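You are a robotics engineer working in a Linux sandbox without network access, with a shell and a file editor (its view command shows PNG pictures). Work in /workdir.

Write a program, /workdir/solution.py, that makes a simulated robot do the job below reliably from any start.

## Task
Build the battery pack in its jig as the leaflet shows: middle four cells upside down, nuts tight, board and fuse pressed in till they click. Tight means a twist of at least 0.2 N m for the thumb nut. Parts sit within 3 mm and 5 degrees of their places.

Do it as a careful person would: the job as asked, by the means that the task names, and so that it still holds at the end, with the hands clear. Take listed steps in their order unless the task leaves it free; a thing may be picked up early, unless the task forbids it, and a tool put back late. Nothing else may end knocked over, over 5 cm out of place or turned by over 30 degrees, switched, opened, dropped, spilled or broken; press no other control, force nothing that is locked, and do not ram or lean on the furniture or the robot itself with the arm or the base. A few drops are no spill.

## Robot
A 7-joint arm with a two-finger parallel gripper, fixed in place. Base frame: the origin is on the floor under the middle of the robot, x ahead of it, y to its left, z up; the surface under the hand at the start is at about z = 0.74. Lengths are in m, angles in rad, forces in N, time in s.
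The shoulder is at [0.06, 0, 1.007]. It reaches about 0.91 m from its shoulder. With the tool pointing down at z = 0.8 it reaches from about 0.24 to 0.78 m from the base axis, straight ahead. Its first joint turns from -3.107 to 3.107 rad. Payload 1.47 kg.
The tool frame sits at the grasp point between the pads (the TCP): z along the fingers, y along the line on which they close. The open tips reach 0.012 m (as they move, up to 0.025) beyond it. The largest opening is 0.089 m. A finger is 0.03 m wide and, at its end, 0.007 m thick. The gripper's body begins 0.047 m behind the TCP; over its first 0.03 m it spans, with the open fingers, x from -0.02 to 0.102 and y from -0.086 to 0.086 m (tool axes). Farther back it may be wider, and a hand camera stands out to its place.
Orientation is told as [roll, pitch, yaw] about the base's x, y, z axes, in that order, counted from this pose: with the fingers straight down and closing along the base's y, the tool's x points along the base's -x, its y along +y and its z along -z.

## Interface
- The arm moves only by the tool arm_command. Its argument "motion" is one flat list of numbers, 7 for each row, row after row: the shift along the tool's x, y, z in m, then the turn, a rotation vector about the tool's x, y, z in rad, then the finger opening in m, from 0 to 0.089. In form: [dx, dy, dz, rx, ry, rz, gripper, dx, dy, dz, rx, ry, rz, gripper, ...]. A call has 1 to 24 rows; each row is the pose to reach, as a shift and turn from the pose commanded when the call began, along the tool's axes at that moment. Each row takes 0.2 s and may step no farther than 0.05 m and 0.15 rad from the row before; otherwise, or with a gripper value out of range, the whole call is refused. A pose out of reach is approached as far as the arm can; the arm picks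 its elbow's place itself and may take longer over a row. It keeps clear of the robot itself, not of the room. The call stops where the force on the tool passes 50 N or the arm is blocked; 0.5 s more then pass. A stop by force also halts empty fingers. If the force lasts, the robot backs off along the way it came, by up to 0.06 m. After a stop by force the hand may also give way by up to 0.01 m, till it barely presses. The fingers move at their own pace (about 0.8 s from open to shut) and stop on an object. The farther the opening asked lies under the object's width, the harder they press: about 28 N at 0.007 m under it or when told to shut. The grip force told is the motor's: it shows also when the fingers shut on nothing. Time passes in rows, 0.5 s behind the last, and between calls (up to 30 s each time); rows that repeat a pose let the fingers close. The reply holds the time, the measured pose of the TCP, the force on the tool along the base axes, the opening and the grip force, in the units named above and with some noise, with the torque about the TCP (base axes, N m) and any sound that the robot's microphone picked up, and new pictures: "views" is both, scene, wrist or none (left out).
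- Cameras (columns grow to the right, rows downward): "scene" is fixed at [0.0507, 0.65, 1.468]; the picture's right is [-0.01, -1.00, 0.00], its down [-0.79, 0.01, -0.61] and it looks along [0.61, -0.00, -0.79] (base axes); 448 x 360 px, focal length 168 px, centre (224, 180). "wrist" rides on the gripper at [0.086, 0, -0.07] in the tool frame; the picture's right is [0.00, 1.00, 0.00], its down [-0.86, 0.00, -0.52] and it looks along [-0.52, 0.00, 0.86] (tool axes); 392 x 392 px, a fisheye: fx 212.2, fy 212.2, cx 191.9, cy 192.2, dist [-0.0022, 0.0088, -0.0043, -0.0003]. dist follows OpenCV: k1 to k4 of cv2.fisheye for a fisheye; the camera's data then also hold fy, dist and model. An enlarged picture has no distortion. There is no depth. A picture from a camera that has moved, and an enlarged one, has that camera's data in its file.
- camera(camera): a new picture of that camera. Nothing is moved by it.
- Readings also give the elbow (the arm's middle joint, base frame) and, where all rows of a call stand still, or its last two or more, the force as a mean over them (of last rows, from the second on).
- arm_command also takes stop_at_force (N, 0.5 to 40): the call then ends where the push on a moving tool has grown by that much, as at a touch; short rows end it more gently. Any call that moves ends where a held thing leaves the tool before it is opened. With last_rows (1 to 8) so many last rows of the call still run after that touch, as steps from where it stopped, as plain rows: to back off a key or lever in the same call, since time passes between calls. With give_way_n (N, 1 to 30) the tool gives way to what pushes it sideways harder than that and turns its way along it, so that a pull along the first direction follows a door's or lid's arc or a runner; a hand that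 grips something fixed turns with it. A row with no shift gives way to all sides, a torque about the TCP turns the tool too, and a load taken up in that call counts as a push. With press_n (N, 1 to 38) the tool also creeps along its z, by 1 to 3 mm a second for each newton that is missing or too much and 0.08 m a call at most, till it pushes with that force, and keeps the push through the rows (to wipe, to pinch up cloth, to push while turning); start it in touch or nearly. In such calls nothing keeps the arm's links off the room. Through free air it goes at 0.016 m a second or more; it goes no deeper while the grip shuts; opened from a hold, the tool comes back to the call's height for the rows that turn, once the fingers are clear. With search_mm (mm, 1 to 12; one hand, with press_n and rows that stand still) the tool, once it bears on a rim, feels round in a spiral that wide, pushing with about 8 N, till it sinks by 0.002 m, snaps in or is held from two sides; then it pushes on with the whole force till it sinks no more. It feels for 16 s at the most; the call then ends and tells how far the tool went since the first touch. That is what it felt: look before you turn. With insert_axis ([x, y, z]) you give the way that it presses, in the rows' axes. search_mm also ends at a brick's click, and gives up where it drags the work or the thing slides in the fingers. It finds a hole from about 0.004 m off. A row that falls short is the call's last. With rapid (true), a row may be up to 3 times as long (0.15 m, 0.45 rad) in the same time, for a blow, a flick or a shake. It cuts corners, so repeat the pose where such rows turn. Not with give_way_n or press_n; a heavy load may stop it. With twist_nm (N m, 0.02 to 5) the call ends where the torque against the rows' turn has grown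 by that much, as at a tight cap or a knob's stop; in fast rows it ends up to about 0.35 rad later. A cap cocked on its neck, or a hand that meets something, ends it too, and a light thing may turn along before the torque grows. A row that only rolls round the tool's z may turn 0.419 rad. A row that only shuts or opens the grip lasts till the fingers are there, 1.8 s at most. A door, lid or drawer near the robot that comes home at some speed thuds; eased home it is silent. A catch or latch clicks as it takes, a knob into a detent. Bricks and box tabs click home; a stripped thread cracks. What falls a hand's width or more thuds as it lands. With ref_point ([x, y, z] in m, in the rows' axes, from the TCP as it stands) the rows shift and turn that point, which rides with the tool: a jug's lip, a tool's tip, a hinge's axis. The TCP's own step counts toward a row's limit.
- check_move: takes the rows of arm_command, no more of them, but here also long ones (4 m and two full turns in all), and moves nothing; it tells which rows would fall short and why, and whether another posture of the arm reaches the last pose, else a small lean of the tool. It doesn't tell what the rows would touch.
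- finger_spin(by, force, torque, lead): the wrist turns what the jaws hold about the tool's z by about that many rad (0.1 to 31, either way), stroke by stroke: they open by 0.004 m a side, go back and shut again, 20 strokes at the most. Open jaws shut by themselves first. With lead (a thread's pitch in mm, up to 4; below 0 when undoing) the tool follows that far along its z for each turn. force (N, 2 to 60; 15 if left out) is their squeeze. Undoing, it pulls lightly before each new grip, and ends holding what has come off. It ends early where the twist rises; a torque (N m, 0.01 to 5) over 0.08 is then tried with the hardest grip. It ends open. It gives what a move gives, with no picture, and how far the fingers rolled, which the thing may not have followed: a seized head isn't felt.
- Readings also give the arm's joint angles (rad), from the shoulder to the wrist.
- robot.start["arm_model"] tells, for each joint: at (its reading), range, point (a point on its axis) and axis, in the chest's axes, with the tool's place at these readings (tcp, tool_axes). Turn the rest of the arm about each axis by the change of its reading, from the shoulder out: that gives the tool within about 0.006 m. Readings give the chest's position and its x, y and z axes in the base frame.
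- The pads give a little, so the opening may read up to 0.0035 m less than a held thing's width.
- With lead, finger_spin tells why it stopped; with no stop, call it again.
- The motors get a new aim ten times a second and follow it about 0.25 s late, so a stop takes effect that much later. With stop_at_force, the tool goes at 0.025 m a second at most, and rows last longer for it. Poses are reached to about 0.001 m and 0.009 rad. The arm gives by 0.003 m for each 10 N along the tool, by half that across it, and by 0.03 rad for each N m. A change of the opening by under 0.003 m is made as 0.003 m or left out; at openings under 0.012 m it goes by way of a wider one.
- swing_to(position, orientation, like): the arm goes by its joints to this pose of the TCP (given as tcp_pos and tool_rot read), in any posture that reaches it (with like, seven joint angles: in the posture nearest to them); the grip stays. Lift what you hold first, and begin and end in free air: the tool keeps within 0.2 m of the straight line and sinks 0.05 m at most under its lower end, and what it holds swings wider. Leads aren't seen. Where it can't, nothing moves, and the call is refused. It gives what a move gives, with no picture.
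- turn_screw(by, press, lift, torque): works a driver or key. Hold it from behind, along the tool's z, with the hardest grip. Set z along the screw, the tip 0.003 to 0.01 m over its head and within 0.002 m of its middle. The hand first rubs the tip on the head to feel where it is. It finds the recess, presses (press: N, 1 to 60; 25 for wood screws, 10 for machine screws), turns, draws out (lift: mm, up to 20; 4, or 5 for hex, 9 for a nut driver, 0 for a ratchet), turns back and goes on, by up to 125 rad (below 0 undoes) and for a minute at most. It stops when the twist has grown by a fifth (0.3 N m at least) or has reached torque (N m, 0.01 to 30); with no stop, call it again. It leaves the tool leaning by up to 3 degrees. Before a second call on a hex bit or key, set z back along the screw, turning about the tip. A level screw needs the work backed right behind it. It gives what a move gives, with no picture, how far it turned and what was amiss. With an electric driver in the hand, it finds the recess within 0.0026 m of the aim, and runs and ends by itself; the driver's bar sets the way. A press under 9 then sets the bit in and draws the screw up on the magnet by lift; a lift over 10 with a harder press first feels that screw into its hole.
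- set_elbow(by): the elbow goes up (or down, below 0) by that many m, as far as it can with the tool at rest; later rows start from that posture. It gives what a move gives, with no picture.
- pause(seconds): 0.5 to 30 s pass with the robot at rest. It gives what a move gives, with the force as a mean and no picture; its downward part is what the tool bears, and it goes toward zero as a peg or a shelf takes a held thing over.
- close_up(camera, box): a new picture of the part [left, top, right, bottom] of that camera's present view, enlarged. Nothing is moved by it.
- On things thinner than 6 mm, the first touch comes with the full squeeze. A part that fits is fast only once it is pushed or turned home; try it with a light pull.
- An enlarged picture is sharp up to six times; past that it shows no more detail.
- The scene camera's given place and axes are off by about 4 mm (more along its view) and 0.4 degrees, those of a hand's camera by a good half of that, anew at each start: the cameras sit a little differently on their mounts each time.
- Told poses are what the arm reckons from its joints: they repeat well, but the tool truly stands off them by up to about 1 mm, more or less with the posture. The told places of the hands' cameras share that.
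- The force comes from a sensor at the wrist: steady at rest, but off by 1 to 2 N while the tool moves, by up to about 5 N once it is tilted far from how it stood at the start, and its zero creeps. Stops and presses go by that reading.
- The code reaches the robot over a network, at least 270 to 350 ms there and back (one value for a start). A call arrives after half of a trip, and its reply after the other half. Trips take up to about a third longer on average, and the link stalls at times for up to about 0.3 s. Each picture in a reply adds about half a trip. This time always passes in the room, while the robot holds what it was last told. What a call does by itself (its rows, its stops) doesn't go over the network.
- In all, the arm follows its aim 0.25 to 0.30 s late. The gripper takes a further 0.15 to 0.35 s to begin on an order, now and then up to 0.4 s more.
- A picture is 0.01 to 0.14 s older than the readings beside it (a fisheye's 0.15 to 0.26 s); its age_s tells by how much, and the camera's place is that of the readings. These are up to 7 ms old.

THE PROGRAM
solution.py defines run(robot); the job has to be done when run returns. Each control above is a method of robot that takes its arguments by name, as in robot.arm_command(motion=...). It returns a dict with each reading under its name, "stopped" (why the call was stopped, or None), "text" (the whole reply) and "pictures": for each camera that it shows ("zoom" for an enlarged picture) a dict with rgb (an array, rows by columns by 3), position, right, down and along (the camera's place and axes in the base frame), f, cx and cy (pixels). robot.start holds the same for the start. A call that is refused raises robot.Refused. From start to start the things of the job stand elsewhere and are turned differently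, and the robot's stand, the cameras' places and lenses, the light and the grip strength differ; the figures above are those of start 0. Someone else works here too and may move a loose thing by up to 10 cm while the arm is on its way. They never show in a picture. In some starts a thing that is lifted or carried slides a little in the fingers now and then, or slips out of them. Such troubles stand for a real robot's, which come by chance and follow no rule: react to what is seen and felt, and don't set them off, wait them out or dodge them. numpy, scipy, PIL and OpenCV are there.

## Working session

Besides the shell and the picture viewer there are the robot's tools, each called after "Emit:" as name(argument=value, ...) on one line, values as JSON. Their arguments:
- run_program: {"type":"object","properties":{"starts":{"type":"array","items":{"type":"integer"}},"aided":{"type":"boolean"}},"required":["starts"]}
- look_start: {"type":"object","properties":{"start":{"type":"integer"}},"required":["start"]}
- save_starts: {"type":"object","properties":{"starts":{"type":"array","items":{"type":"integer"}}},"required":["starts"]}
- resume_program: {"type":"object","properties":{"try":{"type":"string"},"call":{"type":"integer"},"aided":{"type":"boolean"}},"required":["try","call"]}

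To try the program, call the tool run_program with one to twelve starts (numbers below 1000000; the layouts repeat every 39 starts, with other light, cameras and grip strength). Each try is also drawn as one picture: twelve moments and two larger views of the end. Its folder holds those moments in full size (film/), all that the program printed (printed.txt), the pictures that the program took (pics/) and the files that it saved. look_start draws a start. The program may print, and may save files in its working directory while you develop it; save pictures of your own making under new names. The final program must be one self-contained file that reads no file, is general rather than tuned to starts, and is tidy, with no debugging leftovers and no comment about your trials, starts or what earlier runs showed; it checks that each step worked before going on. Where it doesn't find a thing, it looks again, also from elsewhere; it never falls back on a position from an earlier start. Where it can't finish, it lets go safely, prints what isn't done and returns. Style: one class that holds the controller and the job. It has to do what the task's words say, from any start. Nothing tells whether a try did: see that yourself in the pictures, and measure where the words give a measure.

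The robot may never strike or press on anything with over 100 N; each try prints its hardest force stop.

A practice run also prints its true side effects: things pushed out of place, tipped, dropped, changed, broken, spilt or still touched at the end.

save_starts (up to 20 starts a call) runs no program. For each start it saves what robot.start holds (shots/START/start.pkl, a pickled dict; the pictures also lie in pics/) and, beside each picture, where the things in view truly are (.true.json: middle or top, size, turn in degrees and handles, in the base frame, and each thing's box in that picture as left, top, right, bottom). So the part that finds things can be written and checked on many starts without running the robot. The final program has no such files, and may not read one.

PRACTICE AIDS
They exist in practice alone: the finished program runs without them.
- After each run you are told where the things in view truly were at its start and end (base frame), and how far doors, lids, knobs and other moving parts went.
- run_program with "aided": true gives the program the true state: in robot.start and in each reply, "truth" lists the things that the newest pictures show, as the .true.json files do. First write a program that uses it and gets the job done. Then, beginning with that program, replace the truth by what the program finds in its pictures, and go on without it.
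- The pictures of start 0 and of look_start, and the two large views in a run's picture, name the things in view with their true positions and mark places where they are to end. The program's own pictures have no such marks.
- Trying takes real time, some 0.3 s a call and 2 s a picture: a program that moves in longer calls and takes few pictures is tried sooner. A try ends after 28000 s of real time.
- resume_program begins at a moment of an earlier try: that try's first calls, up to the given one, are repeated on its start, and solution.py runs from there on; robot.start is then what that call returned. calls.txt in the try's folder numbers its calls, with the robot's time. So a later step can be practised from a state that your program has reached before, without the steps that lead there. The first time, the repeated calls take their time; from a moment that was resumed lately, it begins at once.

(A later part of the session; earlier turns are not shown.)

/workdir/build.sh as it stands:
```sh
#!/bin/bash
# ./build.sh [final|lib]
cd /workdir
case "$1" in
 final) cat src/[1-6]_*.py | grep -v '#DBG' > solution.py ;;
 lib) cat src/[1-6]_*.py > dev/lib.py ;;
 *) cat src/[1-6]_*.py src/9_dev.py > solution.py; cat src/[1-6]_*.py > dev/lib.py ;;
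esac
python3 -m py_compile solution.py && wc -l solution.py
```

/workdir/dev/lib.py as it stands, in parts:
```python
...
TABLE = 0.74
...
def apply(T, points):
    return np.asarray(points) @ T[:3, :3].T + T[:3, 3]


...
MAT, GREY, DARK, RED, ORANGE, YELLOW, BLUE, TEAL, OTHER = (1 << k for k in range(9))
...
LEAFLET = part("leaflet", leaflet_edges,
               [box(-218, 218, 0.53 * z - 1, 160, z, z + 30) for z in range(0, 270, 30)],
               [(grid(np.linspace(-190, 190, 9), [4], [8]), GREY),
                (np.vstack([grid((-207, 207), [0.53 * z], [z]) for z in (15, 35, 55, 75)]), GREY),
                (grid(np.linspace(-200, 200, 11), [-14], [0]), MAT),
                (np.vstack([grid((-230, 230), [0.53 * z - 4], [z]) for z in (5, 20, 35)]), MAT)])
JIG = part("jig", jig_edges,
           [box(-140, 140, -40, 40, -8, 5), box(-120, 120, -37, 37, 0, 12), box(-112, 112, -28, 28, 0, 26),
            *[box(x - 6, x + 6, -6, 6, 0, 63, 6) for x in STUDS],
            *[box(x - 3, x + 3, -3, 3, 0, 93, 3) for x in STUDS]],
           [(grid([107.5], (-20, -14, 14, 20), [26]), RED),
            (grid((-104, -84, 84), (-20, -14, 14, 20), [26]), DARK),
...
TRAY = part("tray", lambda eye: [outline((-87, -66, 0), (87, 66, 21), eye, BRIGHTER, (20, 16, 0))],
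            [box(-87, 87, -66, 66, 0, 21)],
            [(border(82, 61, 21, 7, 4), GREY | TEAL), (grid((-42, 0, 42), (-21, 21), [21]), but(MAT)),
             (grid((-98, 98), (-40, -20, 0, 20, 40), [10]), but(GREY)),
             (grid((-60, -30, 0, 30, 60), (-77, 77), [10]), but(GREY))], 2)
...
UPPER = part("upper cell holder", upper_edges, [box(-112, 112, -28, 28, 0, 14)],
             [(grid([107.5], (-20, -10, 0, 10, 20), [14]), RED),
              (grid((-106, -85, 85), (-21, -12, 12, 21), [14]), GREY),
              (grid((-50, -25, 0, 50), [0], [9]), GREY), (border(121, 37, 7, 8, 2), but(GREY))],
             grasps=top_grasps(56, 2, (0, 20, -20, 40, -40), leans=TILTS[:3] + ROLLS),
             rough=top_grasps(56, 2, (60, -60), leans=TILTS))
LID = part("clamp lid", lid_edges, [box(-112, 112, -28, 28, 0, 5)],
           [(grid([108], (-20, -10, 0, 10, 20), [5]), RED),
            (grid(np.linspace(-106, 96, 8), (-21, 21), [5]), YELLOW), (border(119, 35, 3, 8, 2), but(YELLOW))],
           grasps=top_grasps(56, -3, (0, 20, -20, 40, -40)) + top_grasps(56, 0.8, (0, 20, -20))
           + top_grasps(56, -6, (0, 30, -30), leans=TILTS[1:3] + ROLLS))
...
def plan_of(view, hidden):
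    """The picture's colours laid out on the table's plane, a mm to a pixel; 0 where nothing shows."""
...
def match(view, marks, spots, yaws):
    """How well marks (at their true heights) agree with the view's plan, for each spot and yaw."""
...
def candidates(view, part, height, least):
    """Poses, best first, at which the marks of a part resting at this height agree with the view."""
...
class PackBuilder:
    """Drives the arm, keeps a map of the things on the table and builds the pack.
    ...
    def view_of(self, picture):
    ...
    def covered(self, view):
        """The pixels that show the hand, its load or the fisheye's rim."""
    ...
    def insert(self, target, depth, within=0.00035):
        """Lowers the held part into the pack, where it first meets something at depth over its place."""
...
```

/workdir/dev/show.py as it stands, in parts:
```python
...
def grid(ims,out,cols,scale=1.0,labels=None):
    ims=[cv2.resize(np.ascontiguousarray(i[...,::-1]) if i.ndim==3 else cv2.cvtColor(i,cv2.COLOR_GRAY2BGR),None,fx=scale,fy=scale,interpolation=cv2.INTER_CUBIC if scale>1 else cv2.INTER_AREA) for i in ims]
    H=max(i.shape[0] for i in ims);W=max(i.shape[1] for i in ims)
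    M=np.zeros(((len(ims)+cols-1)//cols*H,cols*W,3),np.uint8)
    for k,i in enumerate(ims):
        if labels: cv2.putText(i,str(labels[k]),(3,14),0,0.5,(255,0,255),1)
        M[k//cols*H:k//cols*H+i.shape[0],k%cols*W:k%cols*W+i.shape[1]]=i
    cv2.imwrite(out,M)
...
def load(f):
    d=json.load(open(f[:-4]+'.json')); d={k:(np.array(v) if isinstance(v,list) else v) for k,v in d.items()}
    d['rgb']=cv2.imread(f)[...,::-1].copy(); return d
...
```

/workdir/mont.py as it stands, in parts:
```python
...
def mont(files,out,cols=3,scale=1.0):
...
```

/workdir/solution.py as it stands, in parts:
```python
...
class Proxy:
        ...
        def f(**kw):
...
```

```bash
cd /workdir && sed -n 70,125p runs/007_start0/printed.txt | cut -c1-230; sed -n 1,22p runs/007_start0/log.txt | cut -c1-420
```

```text
  [45] jig jig share 0.88 change [ 1.2 -1.1 -0.1] [0.  0.  0.1] at [0.3957 0.3823 0.7904]
  [45] jig jig share 0.88 change [ 1.2 -1.1 -0.1] [0.  0.  0.1] at [0.3957 0.3823 0.7904]
  [45] jig jig share 0.88 change [ 1.2 -1.1 -0.1] [0.  0.  0.1] at [0.3957 0.3823 0.7904]
  [45] jig jig share 0.88 change [ 1.2 -1.1 -0.1] [0.  0.  0.1] at [0.3957 0.3823 0.7904]
== step 1 cell 1 call 45 t 77.7 cpu 14
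  [48] measure cell share 0.81 change [-0.1  2.   0. ] [ 0. -0.  0.] at [0.1953 0.5227 0.779 ] | vs round cell [-0.7  0.7  0. ] tilt 0
  [51] measure cell share 0.83 change [-0.1  0.  -0. ] [ 0. -0.  0.] at [0.1952 0.5227 0.779 ] | vs round cell [-0.8  0.7 -0. ] tilt 0
  [57] hold cell share 0.90 change [ 0.5 -0.1 -1.8] [ 0.6 -0.3  0. ] at [0.1945 0.5228 0.9116] | vs round cell [-0.5 -0.2  0.6] tilt 1
  [60] hold cell share 0.85 change [ 0.1  0.  -0. ] [-0. -0. -0.] at [0.3588 0.4357 0.8617] | vs round cell [-0.2  0.7  0.7] tilt 0
  [63] arm_command [0.3595, 0.4359, 0.8369] F [0.1, 0.0, 0.3] gap 0.0207 {'stopped': "stopped in row 2: the force on the tool changed by as much as was asked; the commanded pose now lies on the row's line, as far along as the tool
   insert cell drop 0.0 short 0.0058
  [64] arm_command [0.3594, 0.4343, 0.835] F [3.1, -0.7, 8.2] gap 0.0207 {'the tool went since the first touch': [-0.0007, -0.002, -0.0019]}
   searched 0.0039
cell 1: the arm didn't get where it should: None
  [67] hold cell share 0.79 change [-0.   0.  -2.1] [-0.1  4.1 -0. ] at [0.3582 0.4347 0.9117] | vs round cell [0.2 0.7 0.7] tilt 5
   new fuse 0.78 [0.67  0.074 0.742] 140
  [71] hold cell share 0.84 change [ 0.  0. -0.] [-0. -0.  0.] at [0.5987 0.2604 0.8348] | vs round cell [ 0.7  0.4 -0.2] tilt 1
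  [73] arm_command [0.6, 0.2606, 0.8212] F [-0.3, -0.3, 0.6] gap 0.0207 {'stopped': "stopped in row 17: the force on the tool changed by as much as was asked; the commanded pose now lies on the row's line, as far along as the tool
   gone fuse [0.686 0.077 0.742]
  [81] measure cell share 0.99 change [-0.9  0.3  0. ] [ 0.  -0.   0.4] at [0.5991 0.2603 0.775 ] | vs round cell [0.1 0.3 0. ] tilt 0
  [87] hold cell share 0.79 change [-0.2 -0.1  0.5] [-0.8  0.3  0. ] at [0.5979 0.2594 0.9086] | vs round cell [-1.1  0.4 -0.4] tilt 1
  [90] hold cell share 0.80 change [ 0.  -0.  -0.1] [-0.  0.  0.] at [0.3596 0.4351 0.8617] | vs round cell [-0.4  0.1 -0.3] tilt 0
  [93] arm_command [0.3615, 0.4361, 0.8375] F [-0.5, -0.6, 0.5] gap 0.0207 {'stopped': "stopped in row 2: the force on the tool changed by as much as was asked; the commanded pose now lies on the row's line, as far along as the to
   insert cell drop 0.0 short 0.0052
  [94] arm_command [0.362, 0.4338, 0.8352] F [1.3, -1.1, 7.9] gap 0.0207 {'the tool went since the first touch': [0.0004, -0.0025, -0.0018]}
   searched 0.0029
cell 1: the arm didn't get where it should: None
  [97] hold cell share 0.74 change [-0.9 -0.1 -2. ] [ 1.4 -1.2  0. ] at [0.3572 0.4313 0.9114] | vs round cell [-2.8 -1.7 -0.6] tilt 3
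  [101] hold cell share 0.81 change [ 1.   0.  -0.4] [-0.6  4.5 -0. ] at [0.6013 0.2626 0.8355] | vs round cell [-0.7  0.6 -0.5] tilt 5
  [103] arm_command [0.6012, 0.2612, 0.8209] F [0.0, 0.0, 0.7] gap 0.0207 {'stopped': "stopped in row 18: the force on the tool changed by as much as was asked; the commanded pose now lies on the row's line, as far along as the to
  [111] measure cell share 0.97 change [-0.4  0.2  0. ] [ 0.  -0.   0.2] at [0.5996 0.2602 0.775 ] | vs round cell [-0.4  0.2  0. ] tilt 0
  [117] hold cell share 0.81 change [-0.1 -0.1  0.2] [-0.8  0.2  0. ] at [0.599  0.2598 0.9101] | vs round cell [-1.  -0.2 -0.9] tilt 1
  [120] hold cell share 0.76 change [ 0.  -0.1 -0. ] [ 0.  0. -0.] at [0.3596 0.4351 0.8617] | vs round cell [-0.4  0.1 -0.3] tilt 0
  [123] arm_command [0.3615, 0.436, 0.8379] F [-0.5, -0.8, 0.6] gap 0.0207 {'stopped': "stopped in row 3: the force on the tool changed by as much as was asked; the commanded pose now lies on the row's line, as far along as the to
   insert cell drop 0.0 short 0.0051
  [124] arm_command [0.3601, 0.4339, 0.8355] F [0.9, -0.3, 8.4] gap 0.0207 {'the tool went since the first touch': [-0.0017, -0.0023, -0.0022]}
   searched 0.0026
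cell 1: the arm didn't get where it should: None
  [127] hold cell share 0.84 change [ 0.3  0.  -2.9] [0.2 3.2 0. ] at [0.3592 0.4342 0.9132] | vs round cell [-0.8  1.2  0.2] tilt 3
  [131] hold cell share 0.93 change [ 0.1 -0.   0. ] [ 0.  -0.1 -0. ] at [0.5995 0.2604 0.835 ] | vs round cell [-0.5  0.4 -0. ] tilt 0
  [133] arm_command [0.6015, 0.2602, 0.8212] F [-0.1, -0.4, 0.2] gap 0.0203 {'stopped': "stopped in row 18: the force on the tool changed by as much as was asked; the commanded pose now lies on the row's line, as far along as the 
  [141] measure cell share 0.96 change [-0.5  0.5  0. ] [ 0.  -0.   0.6] at [0.5995 0.2605 0.775 ] | vs round cell [-0.5  0.5  0. ] tilt 0
  [147] hold cell share 0.79 change [-0.2 -0.1 -0. ] [-0.8  0.3  0. ] at [0.598  0.2605 0.9097] | vs round cell [-1.   0.5 -0.3] tilt 1
  [150] hold cell share 0.80 change [ 0.  -0.  -0.1] [-0.  0.  0.] at [0.3599 0.4362 0.8612] | vs round cell [-0.1  0.2 -0.8] tilt 0
  [153] arm_command [0.3615, 0.4369, 0.8386] F [0.0, -0.9, 0.2] gap 0.0203 {'stopped': "stopped in row 2: the force on the tool changed by as much as was asked; the commanded pose now lies on the row's line, as far along as the to
   insert cell drop 0.0 short 0.0054
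  [154] arm_command [0.3608, 0.4352, 0.8364] F [1.9, 0.7, 6.3] gap 0.0207 {'the tool went since the first touch': [-0.0011, -0.0015, -0.0021]}
   searched 0.003
cell 1: the arm didn't get where it should: None
  [157] hold cell share 0.68 change [-1.2 -0.1 -1.6] [ 0.6 -1.3  0. ] at [0.3568 0.4316 0.9111] | vs round cell [-1.2 -2.4 -0.9] tilt 3
   new thumb nut 0.8 [0.47  0.201 0.74 ] 0
  [161] hold cell share 0.81 change [ 0.9  0.1 -0.6] [-0.7  4.5 -0. ] at [0.5998 0.2634 0.8349] | vs round cell [-0.2  0.4 -0.1] tilt 4
  [163] arm_command [0.6019, 0.2617, 0.8222] F [-0.2, -0.7, 0.8] gap 0.0203 {'stopped': "stopped in row 17: the force on the tool changed by as much as was asked; the commanded pose now lies on the row's line, as far along as the 
  [171] measure cell share 0.97 change [-0.6  0.7  0. ] [ 0.  -0.   0.9] at [0.5994 0.2607 0.775 ] | vs round cell [-0.6  0.7  0. ] tilt 0
  [177] hold cell share 0.79 change [-0.1 -0.1  0.1] [-0.8  0.3 -0.1] at [0.5994 0.2617 0.91  ] | vs round cell [-0.6  0.7 -1. ] tilt 1
  [180] hold cell share 0.80 change [ 0.1 -0.1 -0. ] [ 0. -0. -0.] at [0.3595 0.4357 0.8621] | vs round cell [-0.5  0.7  0.1] tilt 0
1 swing_to {'position': [0.199, 0.396, 1.04], 'orientation': [0.0, 0.384, -1.909], 'like': [1.232, -0.486, -0.0, 2.423, -0.0, 0.821, 0.0]} -> {'t': 3.7, 'tcp_pos': [0.199, 0.396, 1.0404], 'tool_rot': [0.0, 0.387, -1.913], 'contact_force': [-0.4, 0.9, 0.3], 'finger_gap': 0.0889, 'gripper_force': 0.0, 'joint angles': [1.199, -0.489, 0.031, 2.424, 0.019, 0.819, -0.01]}
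2 camera {'camera': 'wrist'} -> {'taken': ''}
3 arm_command {'rows': 1, 'last': [-0.0001, 0.0096, -0.0, -0.0086, -0.0, 0.0212, 0.089]} -> {'t': 6.4, 'tcp_pos': [0.209, 0.3924, 1.0401], 'tool_rot': [-0.002, 0.386, -1.93], 'contact_force': [-0.3, 0.2, 0.3], 'finger_gap': 0.0889, 'gripper_force': 0.1, 'joint angles': [1.185, -0.489, 0.019, 2.424, 0.017, 0.82, -0.016]}
4 camera {'camera': 'wrist'} -> {'taken': ''}
5 arm_command {'rows': 2, 'last': [-0.0014, -0.0353, -0.0006, 0.0315, 0.0, -0.078, 0.089]} -> {'t': 9.4, 'tcp_pos': [0.1744, 0.4038, 1.0401], 'tool_rot': [0.0, 0.384, -1.85], 'contact_force': [-0.2, 0.1, 0.1], 'finger_gap': 0.0889, 'gripper_force': 0.1, 'joint angles': [1.229, -0.489, 0.058, 2.424, 0.04, 0.82, -0.028]}
6 camera {'camera': 'wrist'} -> {'taken': ''}
7 swing_to {'position': [0.443, 0.171, 1.04], 'orientation': [0.0, 0.384, -2.722], 'like': [0.42, -0.486, -0.0, 2.423, -0.0, 0.821, 0.0]} -> {'t': 13.0, 'tcp_pos': [0.4435, 0.1704, 1.0394], 'tool_rot': [0.0, 0.384, -2.723], 'contact_force': [0.3, 0.0, -0.1], 'finger_gap': 0.0889, 'gripper_force': 0.0, 'joint angles': [0.421, -0.487, -0.002, 2.424, -0.002, 0.82, 0.002]}
8 camera {'camera': 'wrist'} -> {'taken': ''}
9 swing_to {'position': [-0.005, 0.415, 1.04], 'orientation': [-0.0, 0.384, -1.417], 'like': [1.725, -0.486, -0.0, 2.423, -0.0, 0.821, 0.0]} -> {'t': 17.3, 'tcp_pos': [-0.0052, 0.4149, 1.0397], 'tool_rot': [0.0, 0.384, -1.417], 'contact_force': [-0.4, -0.1, 0.0], 'finger_gap': 0.0889, 'gripper_force': 0.1, 'joint angles': [1.684, -0.487, 0.038, 2.423, 0.026, 0.82, -0.019]}
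10 camera {'camera': 'wrist'} -> {'taken': ''}
11 swing_to {'position': [0.48, -0.009, 1.04], 'orientation': [0.0, 0.384, 3.121], 'like': [-0.02, -0.486, -0.0, 2.423, -0.0, 0.821, 0.0]} -> {'t': 21.8, 'tcp_pos': [0.4795, -0.0093, 1.0401], 'tool_rot': [0.0, 0.381, 3.119], 'contact_force': [0.2, 0.0, 0.0], 'finger_gap': 0.0889, 'gripper_force': 0.0, 'joint angles': [-0.021, -0.485, -0.002, 2.419, -0.002, 0.826, 0.002]}
12 camera {'camera': 'wrist'} -> {'taken': ''}
14 swing_to {'position': [0.246, 0.377, 1.061], 'orientation': [0.0, 0.383, -2.029], 'like': [1.113, -0.494, 0.0, 2.369, -0.0, 0.884, 0.001]} -> {'t': 25.7, 'tcp_pos': [0.2452, 0.3771, 1.0613], 'tool_rot': [-0.001, 0.384, -2.031], 'contact_force': [0.1, 0.1, 0.1], 'finger_gap': 0.0889, 'gripper_force': 0.1, 'joint angles': [1.086, -0.496, 0.024, 2.368, 0.016, 0.883, -0.009]}
16 swing_to {'position': [0.014, 0.417, 1.082], 'orientation': [-0.0, 0.385, -1.462], 'like': [1.681, -0.499, 0.0, 2.313, -0.001, 0.943, 0.002]} -> {'t': 28.7, 'tcp_pos': [0.0137, 0.4176, 1.0822], 'tool_rot': [-0.002, 0.382, -1.464], 'contact_force': [0.5, 0.1, -0.1], 'finger_gap': 0.0889, 'gripper_force': 0.0, 'joint angles': [1.681, -0.497, 0.0, 2.309, 0.002, 0.948, 0.003]}
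18 swing_to {'position': [-0.102, 0.388, 1.102], 'orientation': [-0.002, 0.383, -1.179], 'like': [1.965, -0.497, -0.0, 2.252, 0.001, 1.003, 0.002]} -> {'t': 30.6, 'tcp_pos': [-0.1013, 0.3876, 1.1021], 'tool_rot': [0.0, 0.384, -1.18], 'contact_force': [0.0, 0.1, -0.2], 'finger_gap': 0.0889, 'gripper_force': 0.1, 'joint angles': [1.906, -0.499, 0.047, 2.255, 0.031, 1.002, -0.023]}
20 arm_command {'rows': 1, 'last': [0.0, -0.0, 0.0, 0.0, 0.0, -0.0, 0.089]} -> {'t': 32.8, 'tcp_pos': [-0.102, 0.3879, 1.102], 'tool_rot': [-0.004, 0.384, -1.181], 'contact_force': [0.1, 0.3, -0.2], 'mean force': [-0.03, 0.13, -0.1], 'finger_gap': 0.0889, 'gripper_force': 0.0, 'joint angles': [1.906, -0.497, 0.047, 2.253, 0.035, 1.002, -0.021]}
21 camera {'camera': 'wrist'} -> {'taken': ''}
22 swing_to {'position': [0.336, 0.316, 1.04], 'orientation': [0.0, 0.384, -2.289], 'like': [0.852, -0.486, -0.0, 2.423, -0.0, 0.821, 0.0]} -> {'t': 37.7, 'tcp_pos': [0.3359, 0.3161, 1.04], 'tool_rot': [-0.003, 0.384, -2.29], 'contact_force': [-0.4, 0.2, 0.1], 'finger_gap': 0.0889, 'gripper_force': 0.1, 'joint angles': [0.84, -0.487, 0.01, 2.424, 0.014, 0.819, -0.012]}
23 camera {'camera': 'wrist'} -> {'taken': ''}
24 swing_to {'position': [0.52, -0.009, 1.0], 'orientation': [0.0, 0.209, 3.122], 'like': [-0.019, -0.203, -0.0, 2.224, -0.0, 0.912, 0.0]} -> {'t': 41.8, 'tcp_pos': [0.5189, -0.0094, 0.9999], 'tool_rot': [0.0, 0.209, 3.122], 'contact_force': [0.2, 0.2, 0.4], 'finger_gap': 0.0889, 'gripper_force': 0.0, 'joint angles': [-0.012, -0.208, -0.007, 2.229, -0.003, 0.911, 0.002]}
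25 camera {'camera': 'wrist'} -> {'taken': ''}
26 swing_to {'position': [0.48, 0.186, 1.0], 'orientation': [0.0, 0.209, -2.725], 'like': [0.417, -0.203, -0.0, 2.224, -0.0, 0.912, 0.0]} -> {'t': 45.4, 'tcp_pos': [0.4811, 0.1849, 0.9999], 'tool_rot': [0.0, 0.211, -2.726], 'contact_force': [-0.1, 0.0, 0.0], 'finger_gap': 0.0889, 'gripper_force': 0.2, 'joint angles': [0.401, -0.206, 0.012, 2.227, 0.003, 0.909, -0.005]}
```

```bash
cd /workdir && cat > ov.py <<'E'
#!/usr/bin/env python3
"ov.py RUN cols scale n... : overlays (dNNNN) or pictures (pNNN) by call number"
import sys,glob,cv2; sys.path.insert(0,'/workdir/dev')
from show import grid
run=glob.glob('/workdir/runs/%03d_*'%int(sys.argv[1]))[0]; fs=[]
for a in sys.argv[4:]:
    if a[0]=='p': fs+=sorted(glob.glob('%s/pics/%03d_*.png'%(run,int(a[1:]))))[-1:]
    elif a.isdigit(): fs+=sorted(glob.glob('%s/d%04d_*.jpg'%(run,int(a))))
    else: fs+=sorted(glob.glob('%s/d*_%s_*.jpg'%(run,a)))
ims=[cv2.resize(cv2.imread(f),(784,784),interpolation=cv2.INTER_CUBIC)[...,::-1] for f in fs]
grid(ims,'/workdir/pics/a.png',int(sys.argv[2]),float(sys.argv[3]),[f.split('/')[-1][:-4] for f in fs])
E
chmod +x ov.py; ls runs/007_start0/pics/*.png | head -12 | xargs -n1 basename | tr '\n' ' '; ./ov.py 7 4 0.45 p0 p3 p6 p8 p10 p12 p23 p25
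```

```text
000_scene.png 000_wrist.png 002_wrist.png 005_wrist.png 007_wrist.png 010_wrist.png 012_wrist.png 015_wrist.png 025_wrist.png 028_wrist.png 030_wrist.png 033_wrist.png 
```

```bash
cd /workdir && python3 - <<'E'
s=open('ov.py').read()
s=s.replace("""    if a[0]=='p': fs+=sorted(glob.glob('%s/pics/%03d_*.png'%(run,int(a[1:]))))[-1:]""","""    if a[0]=='p': fs+=[pic_of(run)[int(a[1:])]]""")
s=s.replace("run=glob","from show import pic_of\nrun=glob",1)
open('ov.py','w').write(s)
open('dev/show.py','a').write('''
def pic_of(run):
    "call number -> picture file"
    fs=sorted([f for f in glob.glob(run+'/pics/*.png') if 'scene' not in f],key=lambda f:int(f.split('/')[-1].split('_')[0]))
    ns=[int(l.split()[0]) for l in open(run+'/log.txt') if l.split()[1] in('camera','close_up') and "'scene'" not in l]
    d=dict(zip(ns[::-1],fs[::-1])); d.setdefault(0,fs[0]); return d
''')
E
./ov.py 7 4 0.45 p0 p2 p4 p6 p8 p10 p12 p21 p23 p25 p27 p29; head -24 runs/007_start0/calls.txt | tr '\n' ';'
```

```text
1 3.7 s swing_to;2 4.0 s camera;3 6.4 s arm_command;4 6.8 s camera;5 9.4 s arm_command;6 9.8 s camera;7 13.0 s swing_to;8 13.4 s camera;9 17.3 s swing_to;10 17.7 s camera;11 21.8 s swing_to;12 22.1 s camera;13 25.7 s swing_to;14 28.7 s swing_to;15 30.6 s swing_to;16 32.8 s arm_command;17 33.2 s camera;18 37.7 s swing_to;19 38.1 s camera;20 41.8 s swing_to;21 42.2 s camera;22 45.4 s swing_to;23 45.8 s camera;24 48.6 s swing_to;
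```

View /workdir/pics/a.png

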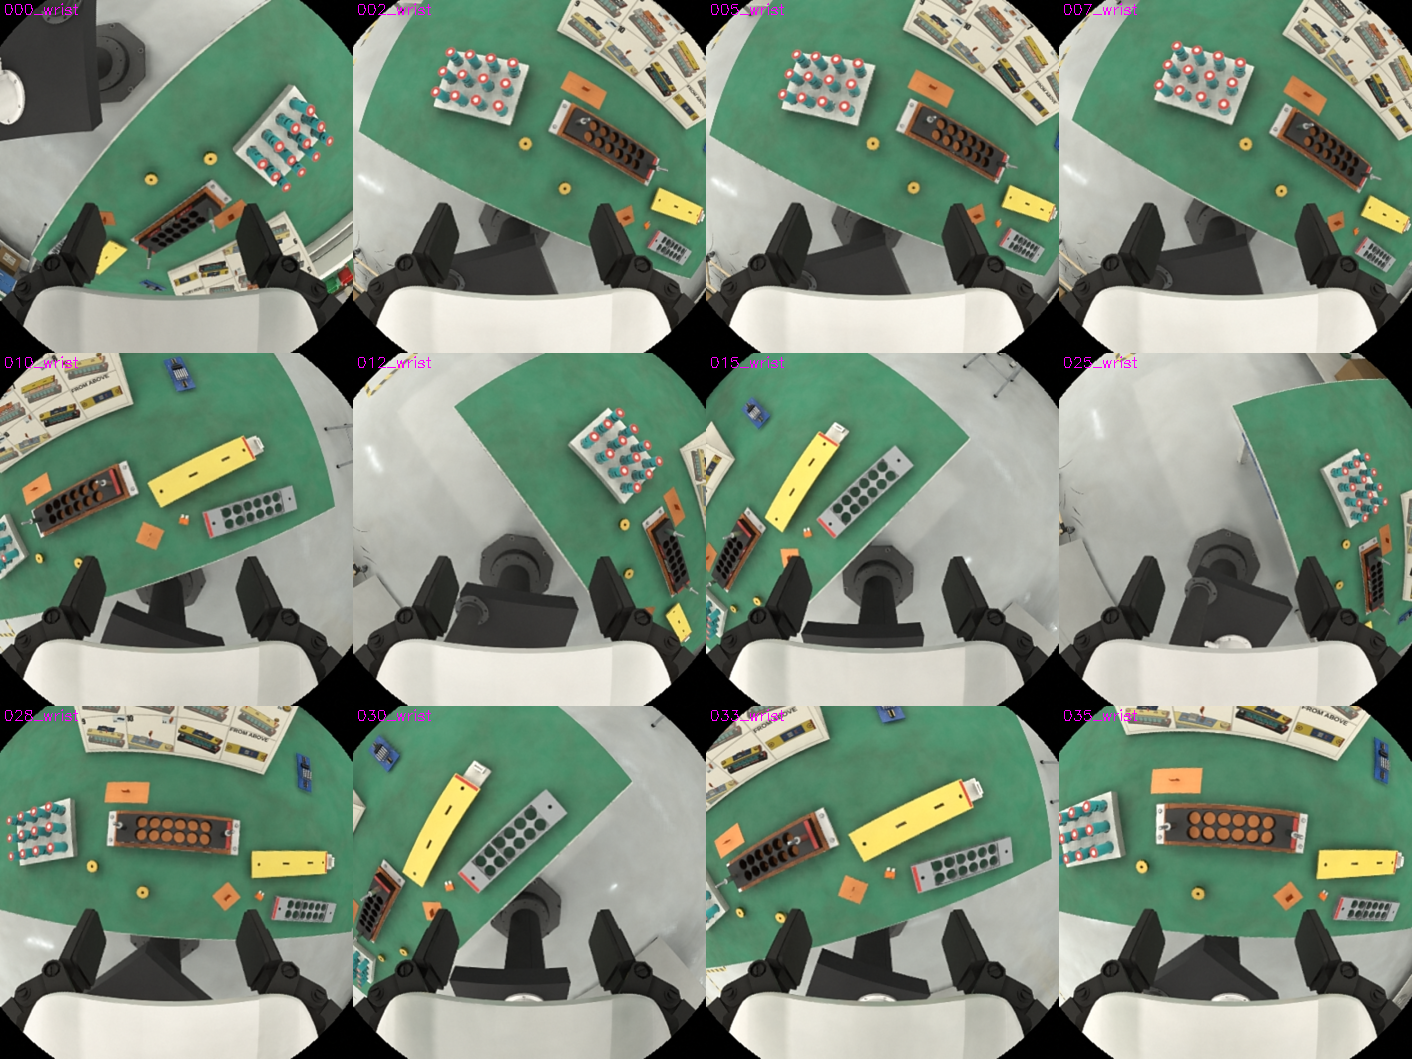

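```bash
cd /workdir && cat > dev/off.py <<'E'
import sys,pickle,time,glob,re; sys.path.insert(0,'/workdir/dev')
import lib
from lib import *
from show import grid as mont, load, pic_of
np.set_printoptions(suppress=True,linewidth=200,precision=3)
def rundir(n): return glob.glob('/workdir/runs/%03d_*'%n)[0]
class Fake:
    Refused=KeyError
    def __init__(s,start): s.start=start
def builder(run):
    st=int(run.split('start')[-1])
    start=pickle.load(open('/workdir/shots/%d/start.pkl'%st,'rb'))
    b=PackBuilder(Fake(start)); b.debug=lambda *a,**k:None
    return b
def planimg(plan):
    cols={0:(0,0,0),MAT:(60,130,90),GREY:(200,200,200),DARK:(50,50,50),RED:(255,0,0),ORANGE:(255,140,0),YELLOW:(255,255,0),BLUE:(0,0,255),TEAL:(0,220,220),OTHER:(255,0,255)}
    im=np.zeros(plan.shape+(3,),np.uint8)
    for k,c in cols.items(): im[plan==k]=c
    return im[::-1,::-1].copy()
E
./build.sh lib >/dev/null; python3 - <<'E'
import sys; sys.path.insert(0,'/workdir/dev')
from off import *
run=rundir(7); P=pic_of(run); b=builder(run); ims=[]
for n in (2,8,12,23):
    v=b.view_of(load(P[n])); v.plan=plan_of(v,b.covered(v)); ims.append(planimg(v.plan))
    for part in (LEAFLET,JIG,TRAY,LID,UPPER):
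        c=candidates(v,part,TABLE+0.018*(part is LID),0.1)[:1]
        for s,T in c:
            print(n,part.name,round(s,2),T[:2,3],[round(float(match(v,[(apply(T,p),col)],np.zeros((1,2)),np.zeros(1))[0]),2) for p,col in part.marks])
mont(ims,'/workdir/pics/a.png',2,0.9)
E
```

```text
2 leaflet 0.44 [0.512 0.509] [1.0, 0.67, 1.0, 0.67]
2 jig 0.69 [0.395 0.381] [1.0, 0.92, 0.88, 1.0]
2 tray 0.82 [0.166 0.593] [0.91, 1.0, 1.0, 0.9]
2 clamp lid 0.32 [0.532 0.211] [0.8, 0.5, 0.68]
2 upper cell holder 0.13 [0.173 0.599] [0.2, 0.58, 0.5, 0.75]
8 leaflet 0.35 [ 0.632 -0.04 ] [0.78, 0.83, 0.82, 0.67]
8 jig 0.88 [0.393 0.383] [1.0, 0.92, 0.88, 1.0]
8 tray 0.57 [0.668 0.462] [0.81, 1.0, 0.9, 0.7]
8 clamp lid 0.35 [0.527 0.217] [1.0, 0.5, 0.7]
8 upper cell holder 1.0 [0.537 0.02 ] [1.0, 1.0, 1.0, 1.0]
12 leaflet 0.33 [ 0.489 -0.037] [1.0, 1.0, 1.0, 0.33]
12 jig 0.28 [0.394 0.376] [1.0, 0.44, 0.67, 0.93]
12 tray 0.34 [0.273 0.05 ] [0.43, 1.0, 0.89, 0.8]
12 clamp lid 0.35 [0.526 0.22 ] [1.0, 0.38, 0.65]
12 upper cell holder 1.0 [0.539 0.019] [1.0, 1.0, 1.0, 1.0]
23 leaflet 1.0 [0.513 0.515] [1.0, 1.0, 1.0, 1.0]
23 jig 1.0 [0.395 0.384] [1.0, 1.0, 1.0, 1.0]
23 tray 0.81 [0.166 0.595] [1.0, 1.0, 0.9, 0.9]
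23 clamp lid 0.28 [0.526 0.215] [0.6, 0.5, 0.65]
23 upper cell holder 1.0 [0.538 0.022] [1.0, 1.0, 1.0, 1.0]
```

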